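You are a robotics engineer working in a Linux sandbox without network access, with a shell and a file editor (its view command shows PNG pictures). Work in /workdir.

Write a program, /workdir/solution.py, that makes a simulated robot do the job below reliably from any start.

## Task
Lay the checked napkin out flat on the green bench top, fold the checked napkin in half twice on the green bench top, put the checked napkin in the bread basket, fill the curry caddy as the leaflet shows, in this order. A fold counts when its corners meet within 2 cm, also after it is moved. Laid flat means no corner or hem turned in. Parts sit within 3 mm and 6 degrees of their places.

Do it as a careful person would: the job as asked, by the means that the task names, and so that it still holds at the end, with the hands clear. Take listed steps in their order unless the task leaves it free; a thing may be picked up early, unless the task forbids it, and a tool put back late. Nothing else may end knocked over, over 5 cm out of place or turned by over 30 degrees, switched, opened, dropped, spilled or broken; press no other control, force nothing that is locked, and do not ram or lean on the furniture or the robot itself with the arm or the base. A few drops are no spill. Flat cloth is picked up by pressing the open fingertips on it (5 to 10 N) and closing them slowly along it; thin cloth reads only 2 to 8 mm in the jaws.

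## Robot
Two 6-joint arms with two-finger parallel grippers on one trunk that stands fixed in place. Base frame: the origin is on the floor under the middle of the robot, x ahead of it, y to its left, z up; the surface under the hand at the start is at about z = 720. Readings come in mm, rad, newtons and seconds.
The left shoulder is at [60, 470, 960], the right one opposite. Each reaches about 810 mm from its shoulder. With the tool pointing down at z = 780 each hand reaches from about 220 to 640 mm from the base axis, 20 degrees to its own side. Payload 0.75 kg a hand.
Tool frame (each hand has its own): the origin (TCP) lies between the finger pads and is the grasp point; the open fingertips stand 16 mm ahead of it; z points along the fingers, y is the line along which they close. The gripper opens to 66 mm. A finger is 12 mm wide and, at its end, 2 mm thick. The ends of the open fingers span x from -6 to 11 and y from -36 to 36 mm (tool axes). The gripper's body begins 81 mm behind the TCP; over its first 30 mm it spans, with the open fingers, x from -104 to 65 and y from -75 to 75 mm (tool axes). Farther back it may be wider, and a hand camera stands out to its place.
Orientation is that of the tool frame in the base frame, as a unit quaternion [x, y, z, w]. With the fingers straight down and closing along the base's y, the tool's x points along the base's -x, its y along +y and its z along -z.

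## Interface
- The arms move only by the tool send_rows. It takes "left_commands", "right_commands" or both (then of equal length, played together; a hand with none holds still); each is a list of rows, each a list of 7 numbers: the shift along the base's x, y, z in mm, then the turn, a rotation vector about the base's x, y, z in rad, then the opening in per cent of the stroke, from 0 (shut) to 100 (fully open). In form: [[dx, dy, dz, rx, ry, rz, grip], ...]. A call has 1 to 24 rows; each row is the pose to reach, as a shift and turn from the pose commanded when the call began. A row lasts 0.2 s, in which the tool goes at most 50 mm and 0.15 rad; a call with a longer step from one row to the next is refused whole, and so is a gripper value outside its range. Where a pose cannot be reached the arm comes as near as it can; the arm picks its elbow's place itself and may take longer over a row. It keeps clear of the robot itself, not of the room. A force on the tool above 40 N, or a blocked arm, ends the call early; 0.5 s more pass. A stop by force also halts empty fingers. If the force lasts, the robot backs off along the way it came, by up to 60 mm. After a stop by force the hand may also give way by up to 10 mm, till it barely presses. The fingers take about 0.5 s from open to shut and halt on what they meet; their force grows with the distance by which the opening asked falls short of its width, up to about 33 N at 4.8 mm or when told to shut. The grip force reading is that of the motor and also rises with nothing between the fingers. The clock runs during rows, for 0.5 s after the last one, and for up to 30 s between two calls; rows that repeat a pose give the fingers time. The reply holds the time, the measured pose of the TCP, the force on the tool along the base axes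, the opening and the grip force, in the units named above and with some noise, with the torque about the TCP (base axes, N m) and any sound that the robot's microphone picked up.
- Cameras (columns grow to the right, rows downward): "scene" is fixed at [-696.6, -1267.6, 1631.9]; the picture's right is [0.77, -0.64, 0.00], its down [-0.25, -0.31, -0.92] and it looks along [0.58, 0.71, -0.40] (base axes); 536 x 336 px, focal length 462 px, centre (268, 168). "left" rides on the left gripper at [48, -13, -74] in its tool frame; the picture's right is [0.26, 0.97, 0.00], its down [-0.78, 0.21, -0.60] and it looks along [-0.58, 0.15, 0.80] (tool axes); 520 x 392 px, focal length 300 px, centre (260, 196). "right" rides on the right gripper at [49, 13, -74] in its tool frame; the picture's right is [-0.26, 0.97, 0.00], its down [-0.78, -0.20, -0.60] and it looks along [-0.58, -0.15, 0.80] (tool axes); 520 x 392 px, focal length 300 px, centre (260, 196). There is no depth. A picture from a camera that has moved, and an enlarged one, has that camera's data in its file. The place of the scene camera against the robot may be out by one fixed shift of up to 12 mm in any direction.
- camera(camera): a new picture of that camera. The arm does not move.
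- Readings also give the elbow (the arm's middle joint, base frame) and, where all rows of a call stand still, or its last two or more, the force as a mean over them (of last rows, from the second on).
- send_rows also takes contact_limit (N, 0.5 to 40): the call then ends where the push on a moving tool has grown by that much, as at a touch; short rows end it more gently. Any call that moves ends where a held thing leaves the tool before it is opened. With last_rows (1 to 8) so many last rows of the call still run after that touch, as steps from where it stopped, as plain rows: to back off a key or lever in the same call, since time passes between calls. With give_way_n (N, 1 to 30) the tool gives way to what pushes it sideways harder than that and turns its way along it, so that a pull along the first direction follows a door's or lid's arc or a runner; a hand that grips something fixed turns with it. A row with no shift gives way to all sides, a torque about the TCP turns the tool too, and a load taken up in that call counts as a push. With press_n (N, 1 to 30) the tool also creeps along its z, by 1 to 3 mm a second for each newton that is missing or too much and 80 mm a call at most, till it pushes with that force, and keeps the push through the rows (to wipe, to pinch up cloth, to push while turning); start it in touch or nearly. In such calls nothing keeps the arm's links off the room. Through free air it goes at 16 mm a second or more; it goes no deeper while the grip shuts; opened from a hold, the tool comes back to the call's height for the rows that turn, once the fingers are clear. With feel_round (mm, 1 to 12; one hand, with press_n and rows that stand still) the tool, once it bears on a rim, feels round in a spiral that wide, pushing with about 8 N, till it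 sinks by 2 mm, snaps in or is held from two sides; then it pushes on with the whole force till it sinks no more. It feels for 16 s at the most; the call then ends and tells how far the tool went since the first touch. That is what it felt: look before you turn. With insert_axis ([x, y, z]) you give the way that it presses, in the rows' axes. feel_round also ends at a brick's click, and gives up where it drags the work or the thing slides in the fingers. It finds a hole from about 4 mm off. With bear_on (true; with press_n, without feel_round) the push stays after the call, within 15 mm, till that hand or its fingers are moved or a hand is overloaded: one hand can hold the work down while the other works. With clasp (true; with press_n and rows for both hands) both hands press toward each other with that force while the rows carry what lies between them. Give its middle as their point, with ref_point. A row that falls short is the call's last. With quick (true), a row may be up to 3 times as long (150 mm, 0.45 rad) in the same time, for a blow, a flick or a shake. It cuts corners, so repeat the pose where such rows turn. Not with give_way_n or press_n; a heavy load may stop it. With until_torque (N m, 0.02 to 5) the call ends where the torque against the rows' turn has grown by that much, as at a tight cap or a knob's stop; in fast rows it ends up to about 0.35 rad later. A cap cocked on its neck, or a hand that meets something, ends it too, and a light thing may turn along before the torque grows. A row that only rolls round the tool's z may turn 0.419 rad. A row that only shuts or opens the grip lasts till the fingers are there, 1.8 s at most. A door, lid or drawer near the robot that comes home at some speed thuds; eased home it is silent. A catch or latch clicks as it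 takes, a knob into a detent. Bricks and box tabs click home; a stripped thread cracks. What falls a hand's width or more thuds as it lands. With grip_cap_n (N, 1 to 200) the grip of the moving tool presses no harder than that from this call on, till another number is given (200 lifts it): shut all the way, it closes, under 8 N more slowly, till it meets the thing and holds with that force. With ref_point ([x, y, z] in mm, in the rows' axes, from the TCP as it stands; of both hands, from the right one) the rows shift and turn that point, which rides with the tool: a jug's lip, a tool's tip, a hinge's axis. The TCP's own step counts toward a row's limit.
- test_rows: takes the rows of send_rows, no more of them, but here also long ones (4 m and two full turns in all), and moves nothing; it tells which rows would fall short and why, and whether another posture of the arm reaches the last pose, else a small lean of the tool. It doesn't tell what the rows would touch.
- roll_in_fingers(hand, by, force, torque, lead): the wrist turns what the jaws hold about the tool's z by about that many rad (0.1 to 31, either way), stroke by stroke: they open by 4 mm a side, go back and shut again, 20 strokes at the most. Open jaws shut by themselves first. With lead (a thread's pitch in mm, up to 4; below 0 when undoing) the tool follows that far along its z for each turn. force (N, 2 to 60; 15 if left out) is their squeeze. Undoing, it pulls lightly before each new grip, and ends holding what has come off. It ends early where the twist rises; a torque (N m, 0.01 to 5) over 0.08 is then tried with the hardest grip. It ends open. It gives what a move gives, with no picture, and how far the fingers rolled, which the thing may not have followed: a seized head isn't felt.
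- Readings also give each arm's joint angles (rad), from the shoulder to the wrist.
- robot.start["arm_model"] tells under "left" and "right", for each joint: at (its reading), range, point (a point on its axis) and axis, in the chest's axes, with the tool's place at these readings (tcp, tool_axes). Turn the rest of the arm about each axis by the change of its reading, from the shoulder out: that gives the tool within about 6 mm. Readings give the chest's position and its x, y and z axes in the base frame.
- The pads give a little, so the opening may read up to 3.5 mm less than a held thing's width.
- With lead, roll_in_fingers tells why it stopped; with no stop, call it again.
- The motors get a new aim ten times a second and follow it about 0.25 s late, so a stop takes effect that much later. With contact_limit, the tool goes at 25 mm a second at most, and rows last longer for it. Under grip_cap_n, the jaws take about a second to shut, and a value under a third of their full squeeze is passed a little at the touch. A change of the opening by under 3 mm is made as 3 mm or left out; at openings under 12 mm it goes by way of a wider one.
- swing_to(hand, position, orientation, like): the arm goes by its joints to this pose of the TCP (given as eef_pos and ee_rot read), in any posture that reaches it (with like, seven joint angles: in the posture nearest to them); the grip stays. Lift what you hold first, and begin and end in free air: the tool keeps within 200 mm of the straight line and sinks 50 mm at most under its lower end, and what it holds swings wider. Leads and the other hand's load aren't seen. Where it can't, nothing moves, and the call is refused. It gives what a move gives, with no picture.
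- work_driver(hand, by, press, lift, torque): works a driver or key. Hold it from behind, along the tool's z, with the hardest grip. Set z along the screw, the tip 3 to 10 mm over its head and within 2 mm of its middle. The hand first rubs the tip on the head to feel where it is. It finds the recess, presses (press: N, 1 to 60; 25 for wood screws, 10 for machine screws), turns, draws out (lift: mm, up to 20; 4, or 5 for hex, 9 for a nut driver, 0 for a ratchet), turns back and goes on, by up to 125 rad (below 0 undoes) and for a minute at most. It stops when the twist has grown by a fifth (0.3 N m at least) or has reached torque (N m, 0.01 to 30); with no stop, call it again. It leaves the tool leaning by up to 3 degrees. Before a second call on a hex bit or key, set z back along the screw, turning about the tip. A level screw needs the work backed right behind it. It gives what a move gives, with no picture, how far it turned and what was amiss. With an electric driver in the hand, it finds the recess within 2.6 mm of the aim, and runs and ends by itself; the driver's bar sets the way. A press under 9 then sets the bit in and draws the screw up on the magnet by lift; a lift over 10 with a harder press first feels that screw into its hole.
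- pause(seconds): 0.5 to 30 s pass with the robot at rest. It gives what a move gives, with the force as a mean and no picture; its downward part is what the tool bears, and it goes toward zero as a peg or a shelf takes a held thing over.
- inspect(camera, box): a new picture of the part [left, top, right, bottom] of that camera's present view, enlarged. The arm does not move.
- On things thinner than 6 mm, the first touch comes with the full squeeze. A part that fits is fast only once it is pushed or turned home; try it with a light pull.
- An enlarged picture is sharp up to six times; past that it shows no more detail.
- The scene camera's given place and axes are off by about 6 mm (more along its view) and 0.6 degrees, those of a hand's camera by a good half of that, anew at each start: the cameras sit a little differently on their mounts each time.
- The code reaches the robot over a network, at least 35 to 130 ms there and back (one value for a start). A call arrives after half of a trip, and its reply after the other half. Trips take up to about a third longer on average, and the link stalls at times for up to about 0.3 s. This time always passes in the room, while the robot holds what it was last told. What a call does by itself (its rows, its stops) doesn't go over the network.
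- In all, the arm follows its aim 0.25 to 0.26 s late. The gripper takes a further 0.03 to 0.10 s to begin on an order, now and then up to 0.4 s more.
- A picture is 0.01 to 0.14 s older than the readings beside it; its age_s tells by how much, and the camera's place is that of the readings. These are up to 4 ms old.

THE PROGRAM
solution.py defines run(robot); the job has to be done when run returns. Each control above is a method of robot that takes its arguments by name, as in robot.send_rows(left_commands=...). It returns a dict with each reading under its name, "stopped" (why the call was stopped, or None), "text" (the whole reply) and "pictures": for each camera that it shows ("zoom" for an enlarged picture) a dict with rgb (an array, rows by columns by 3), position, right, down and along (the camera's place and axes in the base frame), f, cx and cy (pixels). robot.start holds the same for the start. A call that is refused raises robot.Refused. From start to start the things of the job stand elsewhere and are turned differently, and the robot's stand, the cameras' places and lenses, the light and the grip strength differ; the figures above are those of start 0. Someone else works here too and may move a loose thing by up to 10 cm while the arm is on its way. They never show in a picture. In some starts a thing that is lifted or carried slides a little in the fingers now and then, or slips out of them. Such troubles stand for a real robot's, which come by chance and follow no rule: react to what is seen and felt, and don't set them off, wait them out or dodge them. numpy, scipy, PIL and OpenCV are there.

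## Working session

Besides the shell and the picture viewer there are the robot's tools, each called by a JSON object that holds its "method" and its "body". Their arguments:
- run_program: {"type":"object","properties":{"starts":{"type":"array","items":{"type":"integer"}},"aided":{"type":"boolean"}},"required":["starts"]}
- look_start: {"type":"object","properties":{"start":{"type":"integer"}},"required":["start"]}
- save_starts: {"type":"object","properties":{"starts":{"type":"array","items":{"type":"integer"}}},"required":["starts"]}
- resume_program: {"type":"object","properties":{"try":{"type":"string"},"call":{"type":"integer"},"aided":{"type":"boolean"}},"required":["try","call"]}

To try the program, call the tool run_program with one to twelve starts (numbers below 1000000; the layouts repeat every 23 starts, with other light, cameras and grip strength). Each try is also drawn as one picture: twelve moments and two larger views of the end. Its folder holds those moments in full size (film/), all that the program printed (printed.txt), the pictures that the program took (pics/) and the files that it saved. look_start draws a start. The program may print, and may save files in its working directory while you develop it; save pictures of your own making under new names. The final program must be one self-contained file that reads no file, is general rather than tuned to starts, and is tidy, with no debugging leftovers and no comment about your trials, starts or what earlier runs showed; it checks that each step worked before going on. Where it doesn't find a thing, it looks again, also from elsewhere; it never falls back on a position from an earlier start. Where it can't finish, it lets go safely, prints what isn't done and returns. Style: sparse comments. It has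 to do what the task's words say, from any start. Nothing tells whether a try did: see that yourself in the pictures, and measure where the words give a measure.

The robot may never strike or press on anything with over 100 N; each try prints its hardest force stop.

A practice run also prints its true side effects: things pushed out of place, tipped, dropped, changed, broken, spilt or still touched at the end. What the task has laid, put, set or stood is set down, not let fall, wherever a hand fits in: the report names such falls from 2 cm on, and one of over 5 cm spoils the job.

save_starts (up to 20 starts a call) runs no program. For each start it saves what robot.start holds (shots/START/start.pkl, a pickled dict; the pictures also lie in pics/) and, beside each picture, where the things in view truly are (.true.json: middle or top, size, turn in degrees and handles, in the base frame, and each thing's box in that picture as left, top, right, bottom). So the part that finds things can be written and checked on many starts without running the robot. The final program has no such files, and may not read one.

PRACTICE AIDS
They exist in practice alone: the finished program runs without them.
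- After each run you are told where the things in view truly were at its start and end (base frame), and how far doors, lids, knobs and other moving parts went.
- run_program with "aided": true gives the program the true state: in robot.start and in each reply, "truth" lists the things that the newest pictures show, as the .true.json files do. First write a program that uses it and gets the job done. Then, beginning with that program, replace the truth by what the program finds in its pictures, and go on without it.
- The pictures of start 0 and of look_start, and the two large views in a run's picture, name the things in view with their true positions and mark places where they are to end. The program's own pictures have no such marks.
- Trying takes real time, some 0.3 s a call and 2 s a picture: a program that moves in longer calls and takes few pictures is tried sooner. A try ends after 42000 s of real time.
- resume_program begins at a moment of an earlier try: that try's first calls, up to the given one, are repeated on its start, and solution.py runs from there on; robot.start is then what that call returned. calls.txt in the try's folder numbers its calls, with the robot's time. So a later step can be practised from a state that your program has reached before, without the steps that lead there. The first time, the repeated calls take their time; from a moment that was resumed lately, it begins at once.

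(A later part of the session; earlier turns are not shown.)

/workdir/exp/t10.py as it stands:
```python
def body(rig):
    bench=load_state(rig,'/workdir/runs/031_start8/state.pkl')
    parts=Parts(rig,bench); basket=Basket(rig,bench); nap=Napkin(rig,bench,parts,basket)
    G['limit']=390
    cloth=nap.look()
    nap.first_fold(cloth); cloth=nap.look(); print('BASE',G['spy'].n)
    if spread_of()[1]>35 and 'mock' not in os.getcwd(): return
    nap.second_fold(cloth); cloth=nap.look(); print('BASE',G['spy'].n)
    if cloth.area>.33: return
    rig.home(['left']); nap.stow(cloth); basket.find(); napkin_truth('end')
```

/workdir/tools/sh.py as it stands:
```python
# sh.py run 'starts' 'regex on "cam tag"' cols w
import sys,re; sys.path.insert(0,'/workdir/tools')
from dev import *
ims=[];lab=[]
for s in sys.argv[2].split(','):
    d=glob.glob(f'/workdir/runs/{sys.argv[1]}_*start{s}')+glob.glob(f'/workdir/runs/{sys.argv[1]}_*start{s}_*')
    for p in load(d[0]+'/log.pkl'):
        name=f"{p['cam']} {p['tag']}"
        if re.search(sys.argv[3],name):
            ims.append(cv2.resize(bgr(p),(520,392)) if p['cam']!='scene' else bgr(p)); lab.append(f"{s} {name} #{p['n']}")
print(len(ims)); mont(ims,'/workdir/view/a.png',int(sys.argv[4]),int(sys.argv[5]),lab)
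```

View /workdir/view/a.png

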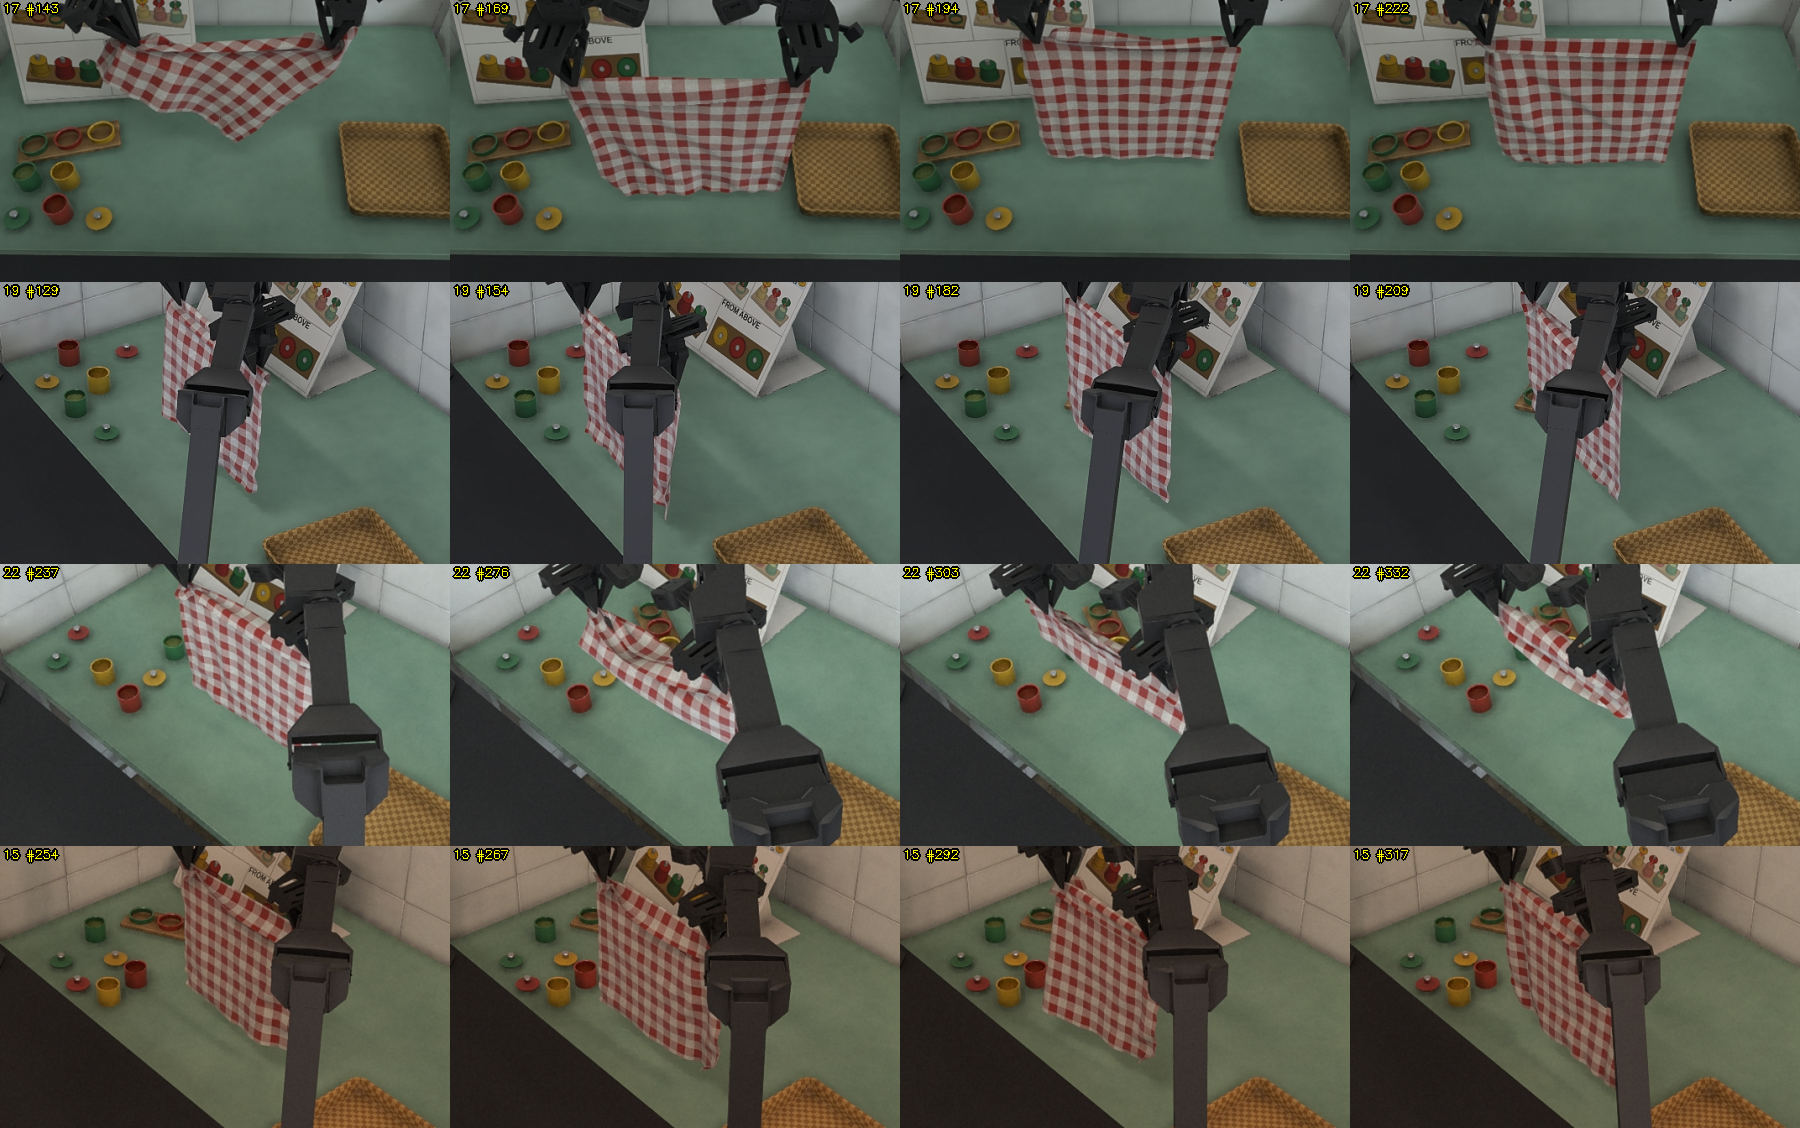

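```bash
cd /workdir && for s in 17 19; do echo "== $s"; awk '/BASE2/{f=1} f' runs/034_start$s/log.txt | cut -c1-230; done; python3 tools/sh.py 034 '17,19' 'scene (toppled|end)|right (basket|flung)|left up' 5 370
```

```text
== 17
BASE2 249
   weave_shift #252-252 t=378 (_ [414.1  60.9] -1.25) -> [ 1.2 -1.3]
   weave_shift #253-253 t=378 (_ [319.1  29.5] -1.25) -> [2.1 0.8]
    touch l [418.3  58.4  -1.2] F[ 5.7 -5.6 13.5] o59.3 r [323.7  32.4   6.6] F[ 0.9  3.3 11.7] o60.1
     spots {left:([414.1  60.9] -1.25) right:([319.1  29.5] -1.25)} leans {left:0.35 right:0.40} floor {left:-5.01 right:2.83}
    up l [414.1  62.8  31.4] F[-0.3 -0.5 -2.3] o2.3 r [325.3  25.9  38.7] F[-0.1  0.7 -3.3] o2.3
NAP up #260 [[343, -117, 1], [251, 143, 1], [270, 151, 10], [359, -91, 3]] 0.43 top 55.0 sides [275, 22, 257, 30] diag 277 257
    flung l [393.9 112.3  63.3] F[-4.8  2.   0.2] o2.3 r [339.4  27.9  66.2] F[1.4 2.3 1.3] o2.3
NAP flung #266 [[241, 60, 1], [237, 61, 0], [243, 80, 10], [278, 58, 0]] 0.2 top 84.0 sides [4, 22, 42, 37] diag 22 41
NAP toppled #270 [[261, 61, 1], [257, 59, 1], [266, 75, 9], [295, 53, 0]] 0.28 top 27.0 sides [4, 20, 37, 34] diag 16 38
 second_fold #249-270 t=410 (Cloth(0.52)) -> None
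 look #270-274 t=413 () -> Cloth(0.28)
NAP look #274 [[261, 61, 1], [257, 59, 1], [266, 75, 9], [295, 53, 0]] 0.28 top 27.0 sides [4, 20, 37, 34] diag 16 38
     seen [[245, 60], [381, -59], [495, 81], [356, 197]] box [181.3 183. ] lengths [176.9 180.2 180.8 181. ] bite 16.2 D [4, 16, 20, 34, 37, 38]
BASE3 274
    touch r [424.   24.5   4.9] F[ 5.3  6.4 11.8] o60.1
     spots {right:([425.2  23.1] -0.69)} leans {right:0.15} floor {right:2.73}
    up r [395.8  39.1  33.3] F[ 0.5 -0.2 -2.4] o2.7
NAP up #282 [[259, 56, 1], [255, 55, 1], [265, 72, 10], [293, 49, 0]] 0.23 top 66.0 sides [4, 21, 37, 34] diag 19 38
 stow #275-285 t=436 (Cloth(0.28)) -> None
 find #285-287 t=438 () -> [ 425.7 -309.1   -0. ]
NAP end #287 [[355, -222, 5], [346, -219, 5], [367, -217, 14], [371, -233, 4]] 0.26 top 36.0 sides [9, 22, 19, 19] diag 15 28
FINAL [9, 15, 19, 19, 22, 28]
NAP end #288 [[355, -222, 5], [346, -219, 5], [367, -217, 14], [371, -233, 4]] 0.26 top 36.0 sides [9, 22, 19, 19] diag 15 28
END t=440 real 4345
== 19
BASE2 236
   weave_shift #239-239 t=364 (_ [406.  54.] -1.24) -> [ 1.6 -2. ]
   weave_shift #240-240 t=364 (_ [311.4  21.6] -1.24) -> [3.4 1.3]
    touch l [409.8  52.    3.1] F[-0.4  0.5 12. ] o59.5 r [314.7  25.    2.8] F[ 2.   4.5 10.9] o59.8
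     spots {left:([406.  54.] -1.24) right:([311.4  21.6] -1.24)} leans {left:0.40 right:0.35} floor {left:-0.73 right:-0.41}
    up l [406.7  54.2  34.3] F[-0.6 -0.4 -1. ] o2.6 r [313.3  22.4  36.1] F[ 1.   0.9 -2.2] o10.7
NAP up #247 [[235, 133, 1], [258, 107, 2], [362, -100, 3], [358, -124, 1]] 0.41 top 56.0 sides [34, 231, 24, 284] diag 265 251
    flung l [396.9 111.7  65.3] F[-6.2  1.9  0.9] o2.4 r [341.6  26.4  60. ] F[-0.3 -0.7  1.9] o10.9
NAP flung #253 [[265, 145, 1], [275, 96, 1], [278, 73, 1], [291, 130, 1]] 0.19 top 86.0 sides [50, 23, 58, 30] diag 73 37
NAP toppled #257 [[281, 148, 3], [307, 50, 1], [286, 71, 1], [305, 128, 1]] 0.27 top 36.0 sides [101, 29, 60, 31] diag 77 78
 second_fold #236-257 t=387 (Cloth(0.49)) -> None
 look #257-261 t=390 () -> Cloth(0.28)
NAP look #261 [[281, 148, 3], [307, 50, 1], [286, 71, 1], [305, 128, 1]] 0.27 top 36.0 sides [101, 29, 60, 31] diag 77 78
     seen [[247, 133], [366, -51], [503, 56], [402, 221]] box [186.5 218.6] lengths [173.2 178.7 193.5 218.7] bite 38.0 D [29, 31, 60, 77, 78, 101]
BASE3 261
    touch r [419.2  20.8   0.9] F[ 1.8  1.4 11.5] o60.2
     spots {right:([422.6  20.2] -1.02)} leans {right:0.15} floor {right:-0.94}
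    up r [402.1  47.2  34.3] F[ 4.9  8.9 -2. ] o1.6
NAP up #269 [[282, 154, 3], [305, 60, 1], [284, 80, 1], [308, 132, 1]] 0.25 top 53.0 sides [96, 29, 57, 34] diag 74 72
 stow #262-272 t=413 (Cloth(0.28)) -> None
 find #272-274 t=415 () -> [ 465.6 -309.7    1.4]
NAP end #274 [[443, -166, 11], [384, -240, 5], [407, -201, 6], [450, -193, 6]] 0.27 top 64.0 sides [94, 45, 43, 28] diag 50 81
FINAL [28, 43, 45, 50, 81, 94]
NAP end #275 [[443, -166, 11], [384, -240, 5], [407, -201, 6], [450, -193, 6]] 0.27 top 64.0 sides [94, 45, 43, 28] diag 50 81
END t=417 real 4377
40
```

View /workdir/view/a.png

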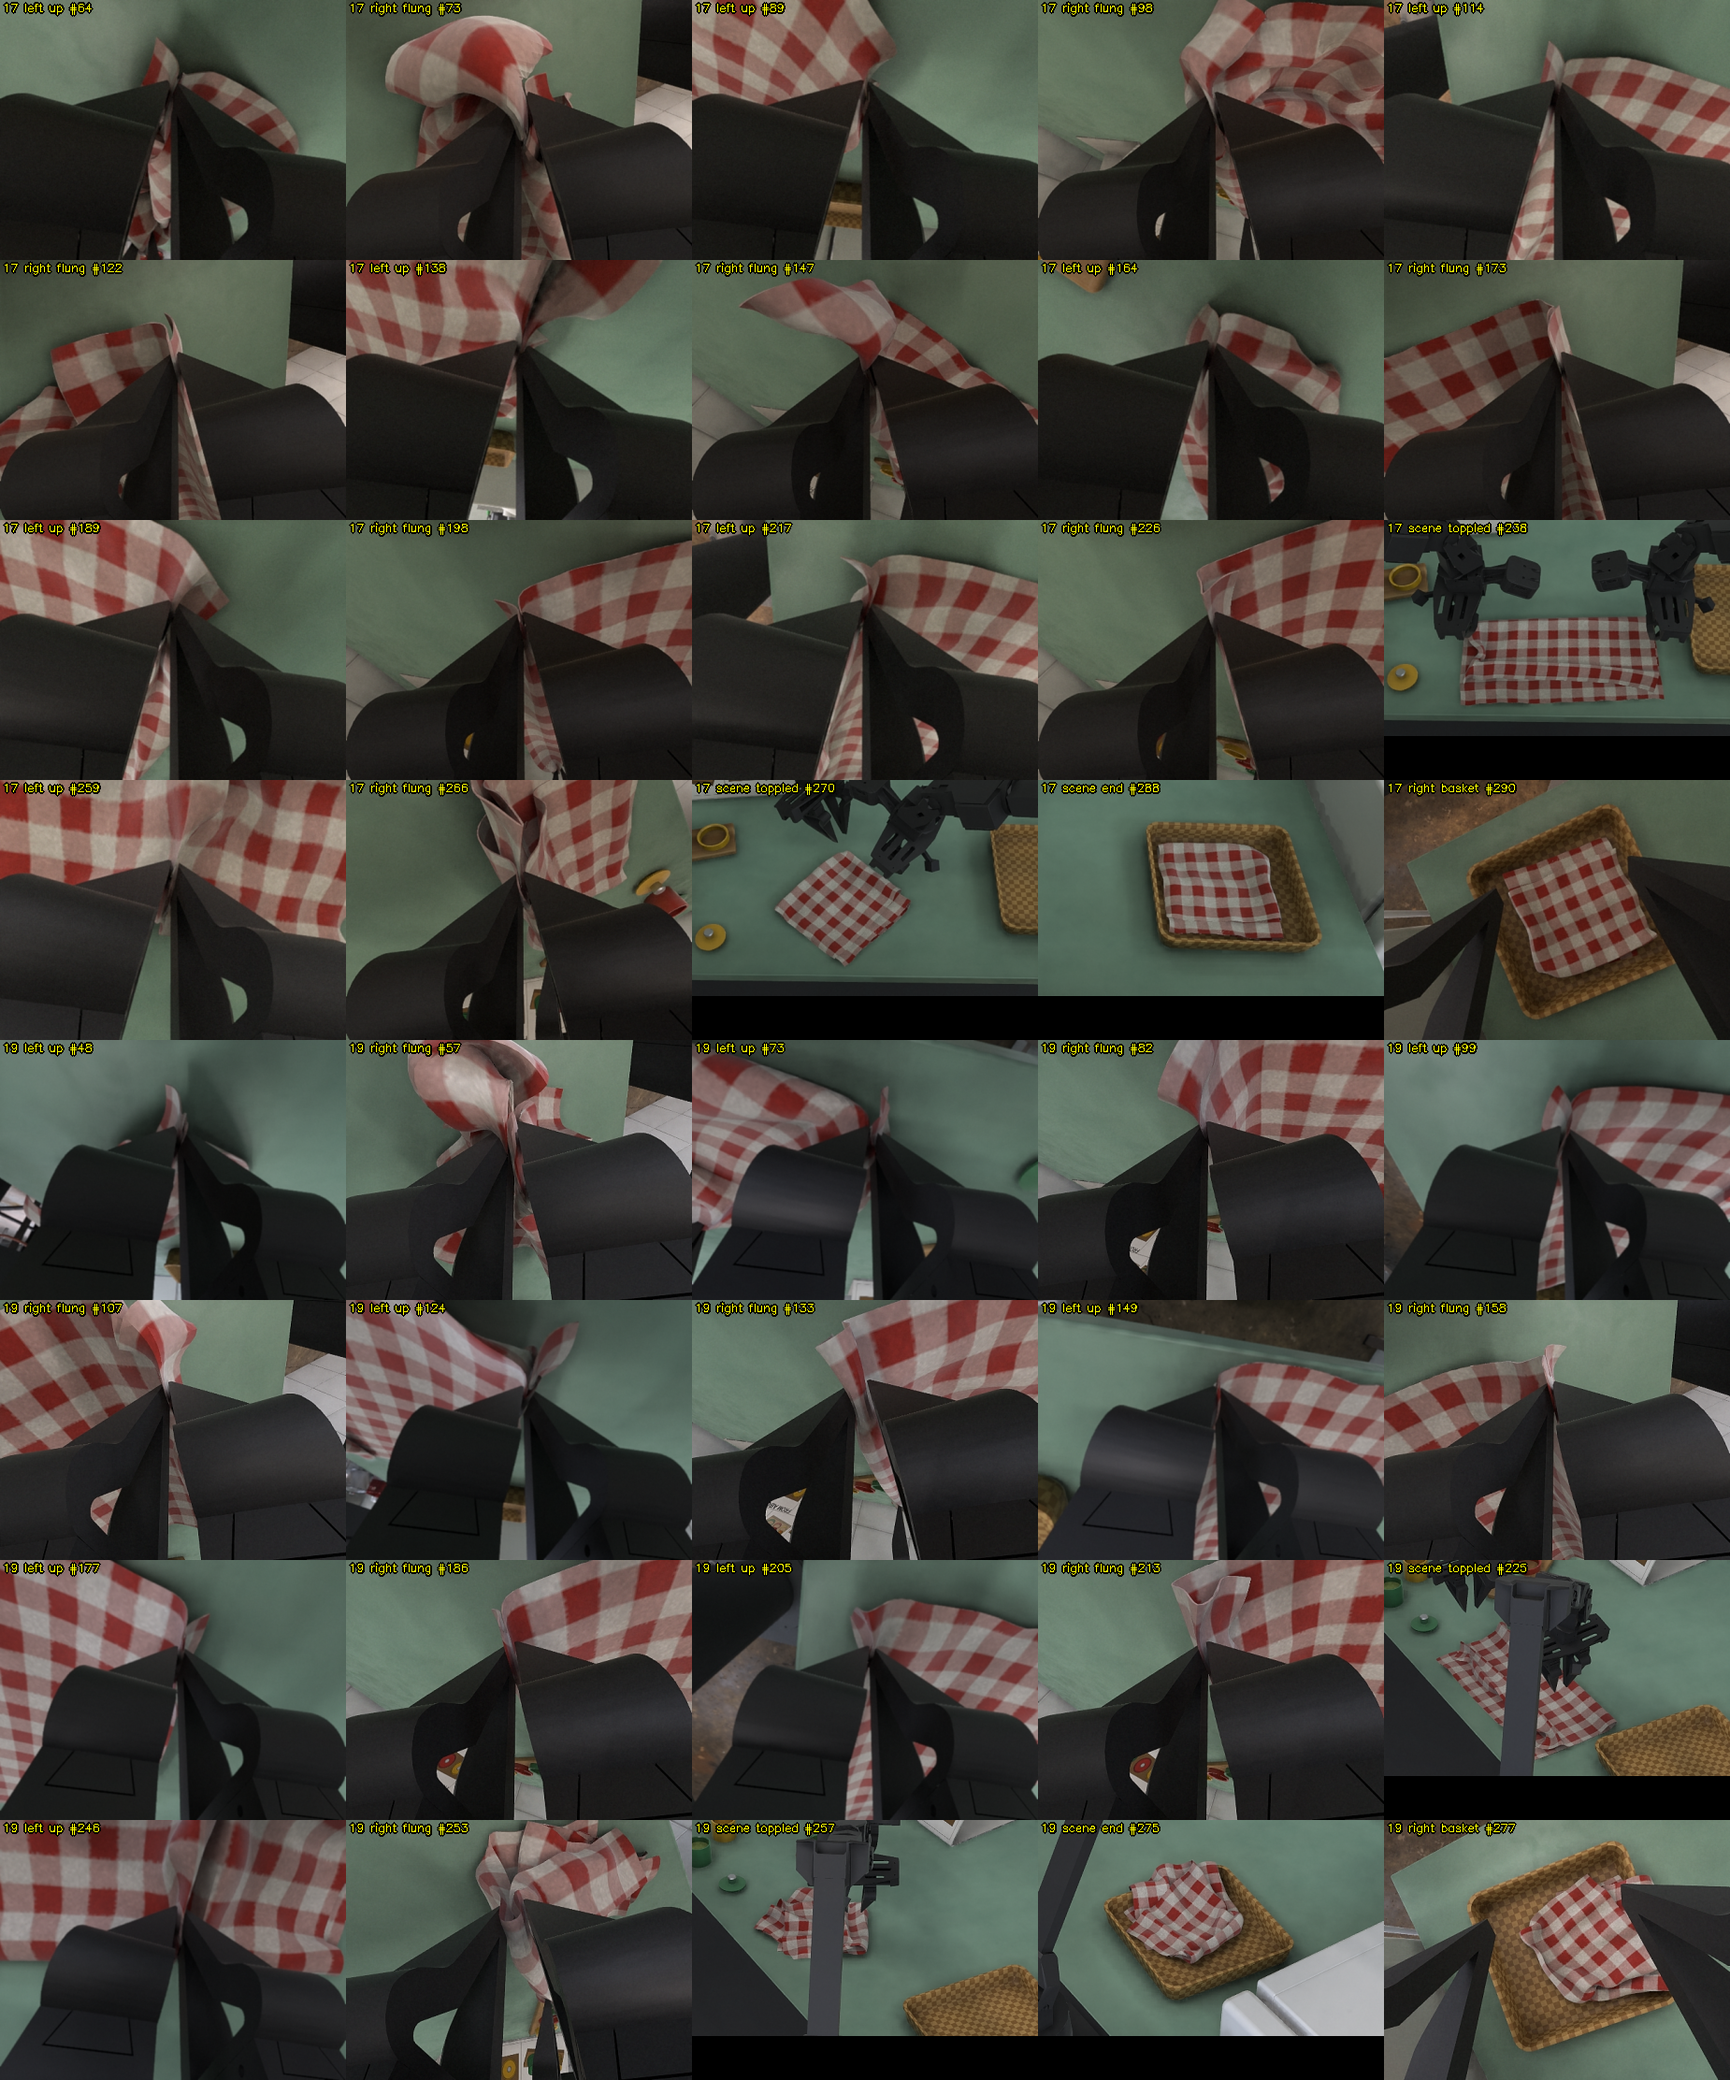

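```bash
cd /workdir && wc -l src/*.py exp/t11.py exp/t10.py exp/trace.py && cat src/h_napkin.py
```

```text
  132 src/a_geom.py
  370 src/b_view.py
  219 src/c_rig.py
  148 src/core0.py
  120 src/d_bench.py
  137 src/e_cloth.py
  224 src/f_parts.py
   79 src/g_basket.py
  409 src/h_napkin.py
   28 src/z_main.py
   38 exp/t11.py
   10 exp/t10.py
  107 exp/trace.py
 2021 total


# ---------------------------------------------------------------- holding the napkin

# how much cloth stands in the jaws on each side of a pinch
RIDGE = 21.0
WIDE, NARROW = 270.0, 100.0
LEANS = sorted(np.arange(-0.3, 0.56, 0.05), key=abs)
# a row each: how far the hands are short of their goal, their height and their tilt
SPREAD_FLING = ((55, 337, 0), (123, 304, -0.2), (242, 289, -0.4), (242, 349, -0.4), (181, 284, -0.3), (198, 150, -0.1),
                (75, 114, 0.25), (65, 62, 0.4))
FOLD_FLING = ((31, 189, -0.15), (158, 173, -0.3), (151, 186, -0.3), (139, 58, -0.25), (71, 88, -0.25), (60, 56, -0.25))


class Slipped(Exception):
    pass


def side_by_side(middle, facing, gap, toe=0.0):
    return {h: (middle - SIDE[h] * perp(heading(facing)) * gap / 2, facing + SIDE[h] * toe) for h in HANDS}


def between(left, right):
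    """The middle, facing and gap of a pair of points."""
    return (left + right) / 2, angle(-perp(left - right)), norm(left - right)


def handy(h, tip, r, spare=0.0):
    """Whether a pose is in reach without turning the wrist over, with the hand's body off the bench."""
    return (can_reach(h, tip, r, spare) and abs(joints_at(h, tip, r)[3]) < 1.6
            and hand_balls(h, tip, r)[:9, 2].min() > BENCH + 42)


class Hold:
    """One hand or both, set to pinch at their spots (xy, facing) and from then on moved as one.

    The jaws close along `facing`. Tilt swings the tips that way, lean swings them toward the other hand,
    and a hand that is `turned` has its camera on the inner side."""

    def __init__(self, rig, spots, turned=()):
        self.rig, self.spots, self.turned = rig, spots, turned
        self.hands = list(spots)
        self.floor = {h: 0.0 for h in spots}
        self.leans = self.leans_for(spots)
        first, last = spots[self.hands[0]], spots[self.hands[-1]]
        self.middle, self.facing, self.gap = between(first[0], last[0]) if len(spots) == 2 else (*first, 0.0)

    def pose(self, h, xy, facing, height, lean, tilt=0.0):
        inward = SIDE[h] * math.pi / 2
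        r = rz(facing) @ ry(-tilt) @ tool(inward + math.pi * (h in self.turned), lean, inward)
        return above(xy, height + self.floor[h] + 7 * abs(math.sin(lean))), r

    def leans_for(self, spots):
        """The least leans at which the hands reach these spots and stay clear of each other."""
        def fits(h, lean):
            return all(handy(h, *self.pose(h, *spots[h], z, lean), 0.05) for z in (0, 70))

        leans = {h: next((a for a in LEANS if fits(h, a)), None) for h in spots}
        if None in leans.values():
            return None
        while len(spots) == 2 and hands_apart(*[self.pose(h, *spots[h], 0, leans[h]) for h in HANDS]) < 20:
            free = [h for h in HANDS if leans[h] < 0.53 - 0.1 * (h in self.turned) and fits(h, leans[h] + 0.05)]
            if not free:
                return None
            leans[min(free, key=leans.get)] += 0.05
        return leans

    def poses(self, middle, height, facing=0.0, tilt=0.0, toe=0.0):
        """The hands' poses at a stop, tilted or leant otherwise where they would not reach it."""
        changes = sorted(itertools.product(np.arange(-0.8, 0.81, 0.05), np.arange(0, 0.6, 0.1)),
                         key=lambda c: abs(c[0] - tilt) + 2 * c[1])
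        spots, out = side_by_side(middle, facing, self.gap, toe), {}
        for h, lean in self.leans.items():
            poses = (self.pose(h, *spots[h], height, lean + more, a) for a, more in [(tilt, 0)] + changes)
            out[h] = next((p for p in poses if handy(h, *p, 0.03)), self.pose(h, *spots[h], height, lean))
        return out

    def check(self):
        if min(self.rig.opening(h) for h in self.hands) < 0.7:
            raise Slipped

    def carry(self, *stops, **options):
        """Goes through stops of (middle, height, facing, tilt, toe)."""
        poses = [self.poses(*stop) for stop in stops]
        self.middle, _, self.facing = (*stops[-1], 0.0)[:3]
        arrived = self.rig.move({h: [p[h] for p in poses] for h in self.hands}, **options)
        self.check()
        return arrived

    def look(self):
        return {h: self.rig.look(h) for h in self.hands}

    def span(self):
        return norm(self.rig.pose("left")[0] - self.rig.pose("right")[0])

    def stretch(self, stop, most):
        """Draws the hands apart till the cloth between them is taut."""
        self.gap += 8
        self.carry(stop)
        if self.span() > self.gap - 6 and self.gap < most:
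            self.gap = most
            self.carry(stop, step=5, contact_limit=5)
        self.gap = self.span() - 4

    def approach(self, cloth=None, opening=PINCH):
        """Brings the fingertips down to their spots; on a flat cloth they aim by its checks."""
        rig, spots = self.rig, dict(self.spots)

        def at(h, height, apart=0.0):
            xy, facing = spots[h]
            return (*self.pose(h, xy + unit(xy - self.middle) * apart, facing, height, self.leans[h]), opening)

        ready = {h: at(h, 110, 45) if can_reach(h, *at(h, 110, 45)[:2]) else at(h, 90) for h in spots}
        if not rig.swing(ready):
            rig.home()
            rig.swing(ready)
        rig.move({h: [at(h, 60), at(h, 35)] for h in spots})
        if cloth:
            spots = {h: (xy + cloth.weave_shift(rig.look(h), xy, facing), facing) for h, (xy, facing) in spots.items()}
            rig.move({h: [at(h, 26)] for h in spots})
        rig.move({h: [at(h, z) for z in (17, 8, 4)] for h in spots})

    def pinch(self, cloth=None, press=12, toward=0, rows=4):
        """Presses the fingertips on the cloth, closes them slowly and lifts it a little.

        With toward = 1 or -1 the finger on that side stays where it is and the other one comes to it."""
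        rig = self.rig
        self.approach(cloth)
        rig.press(self.hands, press)
        closing = {h: [[*(heading(facing) * toward * (PINCH - w) / 2), 0, 0, 0, 0, w * 100 / STROKE]
                       for w in (*np.linspace(PINCH, 14, rows + 1)[1:], 0)] for h, (_, facing) in self.spots.items()}
        if not rig.send(closing, grip_cap_n=200):
            rig.set_grip({h: 0 for h in self.hands}, press_n=press, **DOWN)
        for h in self.hands:
            self.floor[h] = np.clip(rig.pose(h)[0][2] - self.pose(h, *self.spots[h], 1, self.leans[h])[0][2], -7, 7)
        self.middle = self.middle + heading(self.facing) * toward * PINCH / 2
        rig.lift(self.hands, 42)
        self.check()

    def fling(self, end, facing, way, path):
        """Swings the hanging cloth out and comes down while it trails, so that its free end cannot fold under."""
        stops = [(end - way * heading(facing) * d, z, facing, way * tilt) for d, z, tilt in path]
        self.carry(stops[0], step=24)
        self.rig.robot.pause(seconds=1.5)
        self.check()
        poses = [self.poses(*stop) for stop in stops[1:]]
        self.rig.follow({h: [(*p[h], 0) for p in poses] for h in self.hands}, quick=True)
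        self.check()

    def lay_edge(self, end, way):
        """Sets down the hem that the hands draw along `way`, and opens them on it, which lays the ridge out."""
        rig, ahead = self.rig, vec(way, 0)
        self.carry(*[(end - ahead * d, z, 0, way * tilt) for d, z, tilt in ((55, 30, 0.6), (25, 13, 0.54), (0, 4, 0))], step=18)
        rig.press(self.hands, 6)
        steps = ((7, 14), (14.5, 26), (22, 38), (30, 48), (34.5, 48), (39, 48))
        rig.send({h: [[way * d, 0, 0, 0, 0, 0, w * 100 / STROKE] for d, w in steps] for h in self.hands}, press_n=6, **DOWN)
        rig.lift(self.hands, 95)

    def topple(self):
        """Opens the jaws a little and tips the ridge over ahead as they leave."""
        self.rig.set_grip({h: 22 for h in self.hands})
        away = self.poses(self.middle + 12 * heading(self.facing), 36, self.facing, -0.3), self.poses(self.middle, 105, self.facing)
        self.rig.move({h: [p[h] for p in away] for h in self.hands}, step=22)

    def slide(self, *pairs):
        """Presses the shut fingertips on the cloth and draws them to each pair of points in turn."""
        rig = self.rig
        self.approach(opening=0)
        rig.press(self.hands, 8)
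        heights = {h: rig.pose(h)[0][2] for h in HANDS}
        stops = [side_by_side(*between(*pair)) for pair in pairs]
        poses = [{h: self.pose(h, *stop[h], 0, self.leans[h]) for h in HANDS} for stop in stops]
        rig.move({h: [(np.r_[p[h][0][:2], heights[h]], p[h][1]) for p in poses] for h in HANDS}, step=10, turn=0.06, press_n=8, **DOWN)
        rig.lift(HANDS, 95)


# ---------------------------------------------------------------- the napkin's part of the job

class Napkin:
    def __init__(self, rig, bench, parts, basket):
        self.rig, self.bench, self.parts, self.basket = rig, bench, parts, basket
        self.work = bench.work
        self.chance = np.random.default_rng(0)
        self.laid_toward = 0

    def look(self, xy=None):
        """Sees the napkin from above, from more than one place if a finger hides part of it."""
        rig, bench = self.rig, self.bench
        xy = self.work if xy is None else xy
        rig.rise(HANDS, 100)
        rig.part()
        views, cloth = [], None
        for shift in ((0, 0), (0, 200), (0, -150), (-120, 0)):
            aim = xy + shift if cloth is None or not cloth.found else cloth.middle + 0.6 * (cloth.hidden - cloth.middle)
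            goals = {"left": viewpoint("left", aim, 560, (1.6, 1.3), 0.85), "right": HOME["right"]}
            if not rig.swing(goals):
                rig.swing(goals, quick=False)
            whole = rig.look("left")
            bench.note(whole)
            views += [rig.look("left", [70, 65, 410, 321]), whole]
            cloth = Cloth(views, bench)
            if cloth.found and cloth.hidden is None:
                break
        if not cloth.found:
            raise Failed("the napkin was not found")
        bench.cloth = cloth
        return cloth

    def drop(self):
        """Lowers whatever cloth the hands still hold and lets it go."""
        rig = self.rig
        holding = [h for h in HANDS if rig.grip[h] < 10 and rig.opening(h) > 0.7]
        if holding:
            poses = {h: rig.pose(h) for h in HANDS}
            rig.move({h: [(above(p, 12 if h in holding else max(p[2] - BENCH - 400, 60)), r)]
                      for h, (p, r) in poses.items() if rig.grip[h] < 10}, step=30)
        rig.set_grip({h: max(rig.grip[h], 45) for h in HANDS})

    # ------------------------------------------------------------ making room

    def in_the_way(self, cloth):
        parts = self.bench.parts
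        return [k for k in LOOSE if k in parts and (self.bench.to_work(parts[k]) < 65 or cloth.distance(parts[k]) < 45)]

    def pull(self, cloth, goal):
        """Draws the napkin along the bench by its middle."""
        xy = GRID.reshape(-1, 2)[np.argmax(np.minimum(cloth.depth, 50) - 0.1 * np.linalg.norm(GRID - goal, axis=2))]
        goal = xy + goal - cloth.middle
        h = "left" if xy[1] + goal[1] > 0 else "right"
        hold = Hold(self.rig, {h: (xy, bearing(h, xy) - SIDE[h] * math.pi / 2)})
        if not hold.leans:
            raise Failed("the napkin is out of reach")
        try:
            hold.pinch()
            hold.carry((goal, 35, hold.facing), step=25)
        except Slipped:
            pass
        self.drop()

    def make_room(self, cloth):
        """Clears the work place of pots and lids, first drawing the napkin off any that it touches or hides."""
        parts = self.bench.parts
        for turn in range(5):
            missing = [k for k in LOOSE if k not in parts]
            touching = [parts[k] for k in LOOSE if k in parts and cloth.distance(parts[k]) < 33]
            if (missing or touching) and turn < 2:
                away = unit(cloth.middle - np.mean(touching, 0)) if touching else vec(0.4, -0.9)
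                self.pull(cloth, np.clip(cloth.middle + 90 * away, self.work - 60, self.work + 60))
            elif self.in_the_way(cloth):
                self.rig.home(["right"])
                for key in self.in_the_way(cloth):
                    self.parts.move_aside(key)
            else:
                break
            cloth = self.look()
        return cloth

    # ------------------------------------------------------------ laying it flat

    def has_headroom(self, hold):
        return all(self.bench.headroom(h, *hold.pose(h, *spot, 0, hold.leans[h])) > 8 for h, spot in hold.spots.items())

    def hem_hold(self, cloth, whim):
        """A hold to lift the napkin by, far apart on one hem with little cloth outside it, and that hem's side."""
        edge, inward, flat, hem = cloth.holds()
        spot = edge + HEM_INSET * inward
        i, j = [k.ravel() for k in np.indices((len(edge),) * 2)]
        line = spot[i] - spot[j]
        gap = np.linalg.norm(line, axis=1)
        keep = (gap > 115) & (gap < 330) & (line[:, 1] > -0.4 * gap)
        i, j, gap, ahead = i[keep], j[keep], gap[keep], line[keep, ::-1] * vec(1, -1) / gap[keep, None]
        square = [(inward[k] * ahead).sum(1) for k in (i, j)]
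        keep = (square[0] * square[1] > 0) & (np.minimum(abs(square[0]), abs(square[1])) > 0.45)
        i, j, gap, ahead, out = i[keep], j[keep], gap[keep], ahead[keep], -np.sign(square[0][keep])
        points = cloth.points[::1 + len(cloth.points) // 250]
        outside = ((points @ ahead.T - (spot[i] * ahead).sum(1)) * out > HEM_INSET + 6).mean(0)
        worth = (0.3 + hem + 0.2 * flat) * np.exp(whim * np.cos(np.arctan2(*inward.T) + self.chance.uniform(0, 7)))
        score = gap ** 1.5 * np.sqrt(worth[i] * worth[j] * abs(square[0] * square[1])[keep]) * (1 - 3 * outside)
        score *= 1 - 0.35 * (ahead[:, 0] * out * self.laid_toward > 0.7)
        failed = set()
        for k in np.argsort(-score):
            spots = {h: (spot[n], angle(-inward[n] * out[k])) for h, n in zip(HANDS, (i[k], j[k]))}
            tried = [("left", i[k], out[k]), ("right", j[k], out[k]), (i[k] // 3, j[k] // 3)]
            if score[k] < 0 or len(failed) > 400:
                break
            if failed.intersection(tried):
                continue
            alone = [t for t in tried[:2] if not Hold(self.rig, {t[0]: spots[t[0]]}).leans]
            hold = None if alone else Hold(self.rig, spots)
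            if hold and hold.leans and self.has_headroom(hold):
                return hold, out[k]
            failed.update(alone or tried[2:])
        return None

    def swing_out(self, hold, end, way):
        """Lifts the napkin by its pinched hem, lets it hang taut and swings it down to trail behind the hands."""
        hang = vec(np.clip(end[0], 330, 420), end[1])
        hold.carry(*[(hold.middle + (hang - hold.middle) * t, z, hold.facing * (1 - t))
                     for t, z in ((0.12, 85), (0.35, 150), (0.7, 240), (0.9, 300), (1, 335))], step=36)
        hold.stretch((hang, 335), 330)
        hold.leans = hold.leans_for(side_by_side(end + vec(42, 0) if way > 0 else hang, 0.0, hold.gap)) or hold.leans
        hold.fling(end, 0.0, way, SPREAD_FLING)

    def spread(self, hold, way):
        """Lays the napkin down by a hem, drawing it ahead (way 1) or toward the robot."""
        end = vec(max(self.work[0] + 96, 500) if way > 0 else self.work[0] - 90, self.work[1])
        self.swing_out(hold, end, way)
        hold.lay_edge(end, way)
        self.laid_toward = way

    def unfold(self, cloth, turn):
        if self.in_the_way(cloth):
            cloth = self.make_room(cloth)
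        plan = self.hem_hold(cloth, min(0.08 * turn, 0.5))
        if plan:
            plan[0].pinch()
            self.spread(*plan)
        else:
            self.pull(cloth, self.work)

    # ------------------------------------------------------------ folding

    def near_corners(self, hem, facing, views):
        """The corners of the hem on the bench as the holding hands see them, each with its gap; None if one is not seen."""
        ahead, found = heading(facing), []
        for h, (xy, _) in side_by_side(hem, facing, NAPKIN).items():
            cloth = Cloth([v[h] for v in views], self.bench, least=0.01)
            found.append(cloth.found and cloth.corner(xy, np.array([ahead, SIDE[h] * perp(ahead)])))
        return found if all(found) else None

    def lay_lower_half(self, hold):
        """Draws the free half of the napkin onto the bench. Returns its hem's middle and facing if it lies flat."""
        hem = vec(max(self.bench.front + 28, 278), self.work[1])
        self.swing_out(hold, vec(505, hem[1]), 1)
        hold.carry((hem + (255, 0), 55, 0, 0.3), (hem + (215, 0), 90), (hem + (180, 0), 108, 0, -0.25, 0.3), step=20)
        views = [hold.look()]
        hold.carry((hem + (180, 0), 108, 0, -0.25, 0.5))
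        corners = self.near_corners(hem, 0.0, views + [hold.look()])
        if corners and max(gap for _, gap in corners) < CORNER_GAP:
            hem, facing, length = between(*[xy for xy, _ in corners])
            if abs(length - NAPKIN) < 14:
                return hem, facing
        return None

    def lay_upper_half(self, hold, hem, facing):
        """Brings the held hem back over the other one. Returns the latter's middle and facing if they will meet."""
        ahead = heading(facing)
        hold.carry(*[(hem + d * ahead, z, facing, tilt) for d, z, tilt in
                     ((135, 72, -0.45), (96, 32, -0.55), (75, 15, -0.55), (52, 8, -0.5))], step=18)
        corners = self.near_corners(hem, facing, [hold.look()])
        if corners:
            tips = [self.rig.pose(h)[0][:2] for h in HANDS]
            short = [(tip - xy) @ ahead for tip, (xy, _) in zip(tips, corners)]
            if max(abs(d - HEM_INSET - RIDGE) for d in short) < 14:
                return between(*[tip - d * ahead for tip, d in zip(tips, short)])[:2]
        return None

    def smooth(self, hem, facing, slack):
        """Draws the slack out of the upper half, holding it near the fold, and slides both halves to their place."""
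        def points(hem, facing, near, more=0.0):
            far, near = [hem + rz(facing)[:2, :2] @ p for p in ((148, 80), (near, 0))]
            return far + more * unit(far - near), near - more * unit(far - near)

        hold = Hold(self.rig, side_by_side(*between(*points(hem, facing, 55))), ["left"])
        if not hold.leans:
            return
        goal = HALF_PLACE[:2] - NAPKIN / 4 * heading(HALF_PLACE[2])
        hold.slide(points(hem + slack * 0.6 * heading(facing), facing, 55 - slack, 8), points(goal, HALF_PLACE[2], 55 - slack, 8))

    def first_fold(self, cloth):
        """Lifts the napkin by its near hem, draws the other half onto the bench and lays this half back over it."""
        facing = wrap(cloth.turn(), math.pi / 2)
        corners = sorted(cloth.corners(), key=lambda c: c @ heading(facing))
        hold = Hold(self.rig, side_by_side(np.mean(corners[:2], 0) + HEM_INSET * heading(facing), facing, WIDE))
        hold.pinch(cloth)
        for _ in range(5):
            hem = self.lay_lower_half(hold)
            hem = hem and self.lay_upper_half(hold, *hem)
            if hem:
                hold.topple()
                self.smooth(*hem, 2 * RIDGE)
                return
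        self.spread(hold, -1)

    def second_fold(self, cloth):
        """Lifts the middle line, so that the halves hang together, and lays them down with their fold toward the basket."""
        start, facing = cloth.corners().mean(0), wrap(cloth.turn(), math.pi)
        hold = Hold(self.rig, side_by_side(start, facing, NARROW), ["left"])
        hold.pinch(cloth, press=14, rows=6)
        end, turn = QUARTER_PLACE[:2], QUARTER_PLACE[2]
        hold.carry((start, 110, facing), (start, 180, facing), step=24)
        hold.carry(*[(start + (end - start) * t, 190, facing + (turn - facing) * t) for t in (0.25, 0.5, 0.75)], step=24, turn=0.09)
        hold.fling(end, turn, 1, FOLD_FLING)
        hold.carry(*[(end - heading(turn) * d, z, turn, tilt) for d, z, tilt in ((45, 42, -0.3), (20, 26, -0.35), (0, 12, -0.4))], step=20)
        hold.topple()

    def stow(self, cloth):
        """Takes the folded napkin by its second fold and draws it over the rim into the basket."""
        facing = QUARTER_PLACE[2] + wrap(cloth.turn() - QUARTER_PLACE[2], math.pi / 2)
        ahead, middle = heading(facing), cloth.corners().mean(0)
        hold = Hold(self.rig, {"right": (middle + ahead * (cloth.reach(middle, ahead) - 16), facing)})
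        centre, turn = self.bench.basket[:2], wrap(self.bench.basket[2], math.pi / 2) - math.pi / 2
        hold.pinch(toward=-1, rows=6)
        ahead = heading(turn)
        gate = centre - 190 * ahead
        hold.carry(((hold.middle + gate) / 2, 45, angle(gate - hold.middle), 0.3), step=16)
        hold.carry(*[(centre + d * ahead, z, turn, tilt) for d, z, tilt in
                     ((-190, 52, 0.3), (-130, 72, 0.3), (-60, 68, 0.3), (0, 46, 0.3), (28, 24, 0.2), (44, 12, 0))], step=16)
        self.rig.move({"right": [(*hold.poses(centre + d * ahead, z, turn)["right"], 36) for d, z in ((56, 12), (56, 105))]}, step=14)
```

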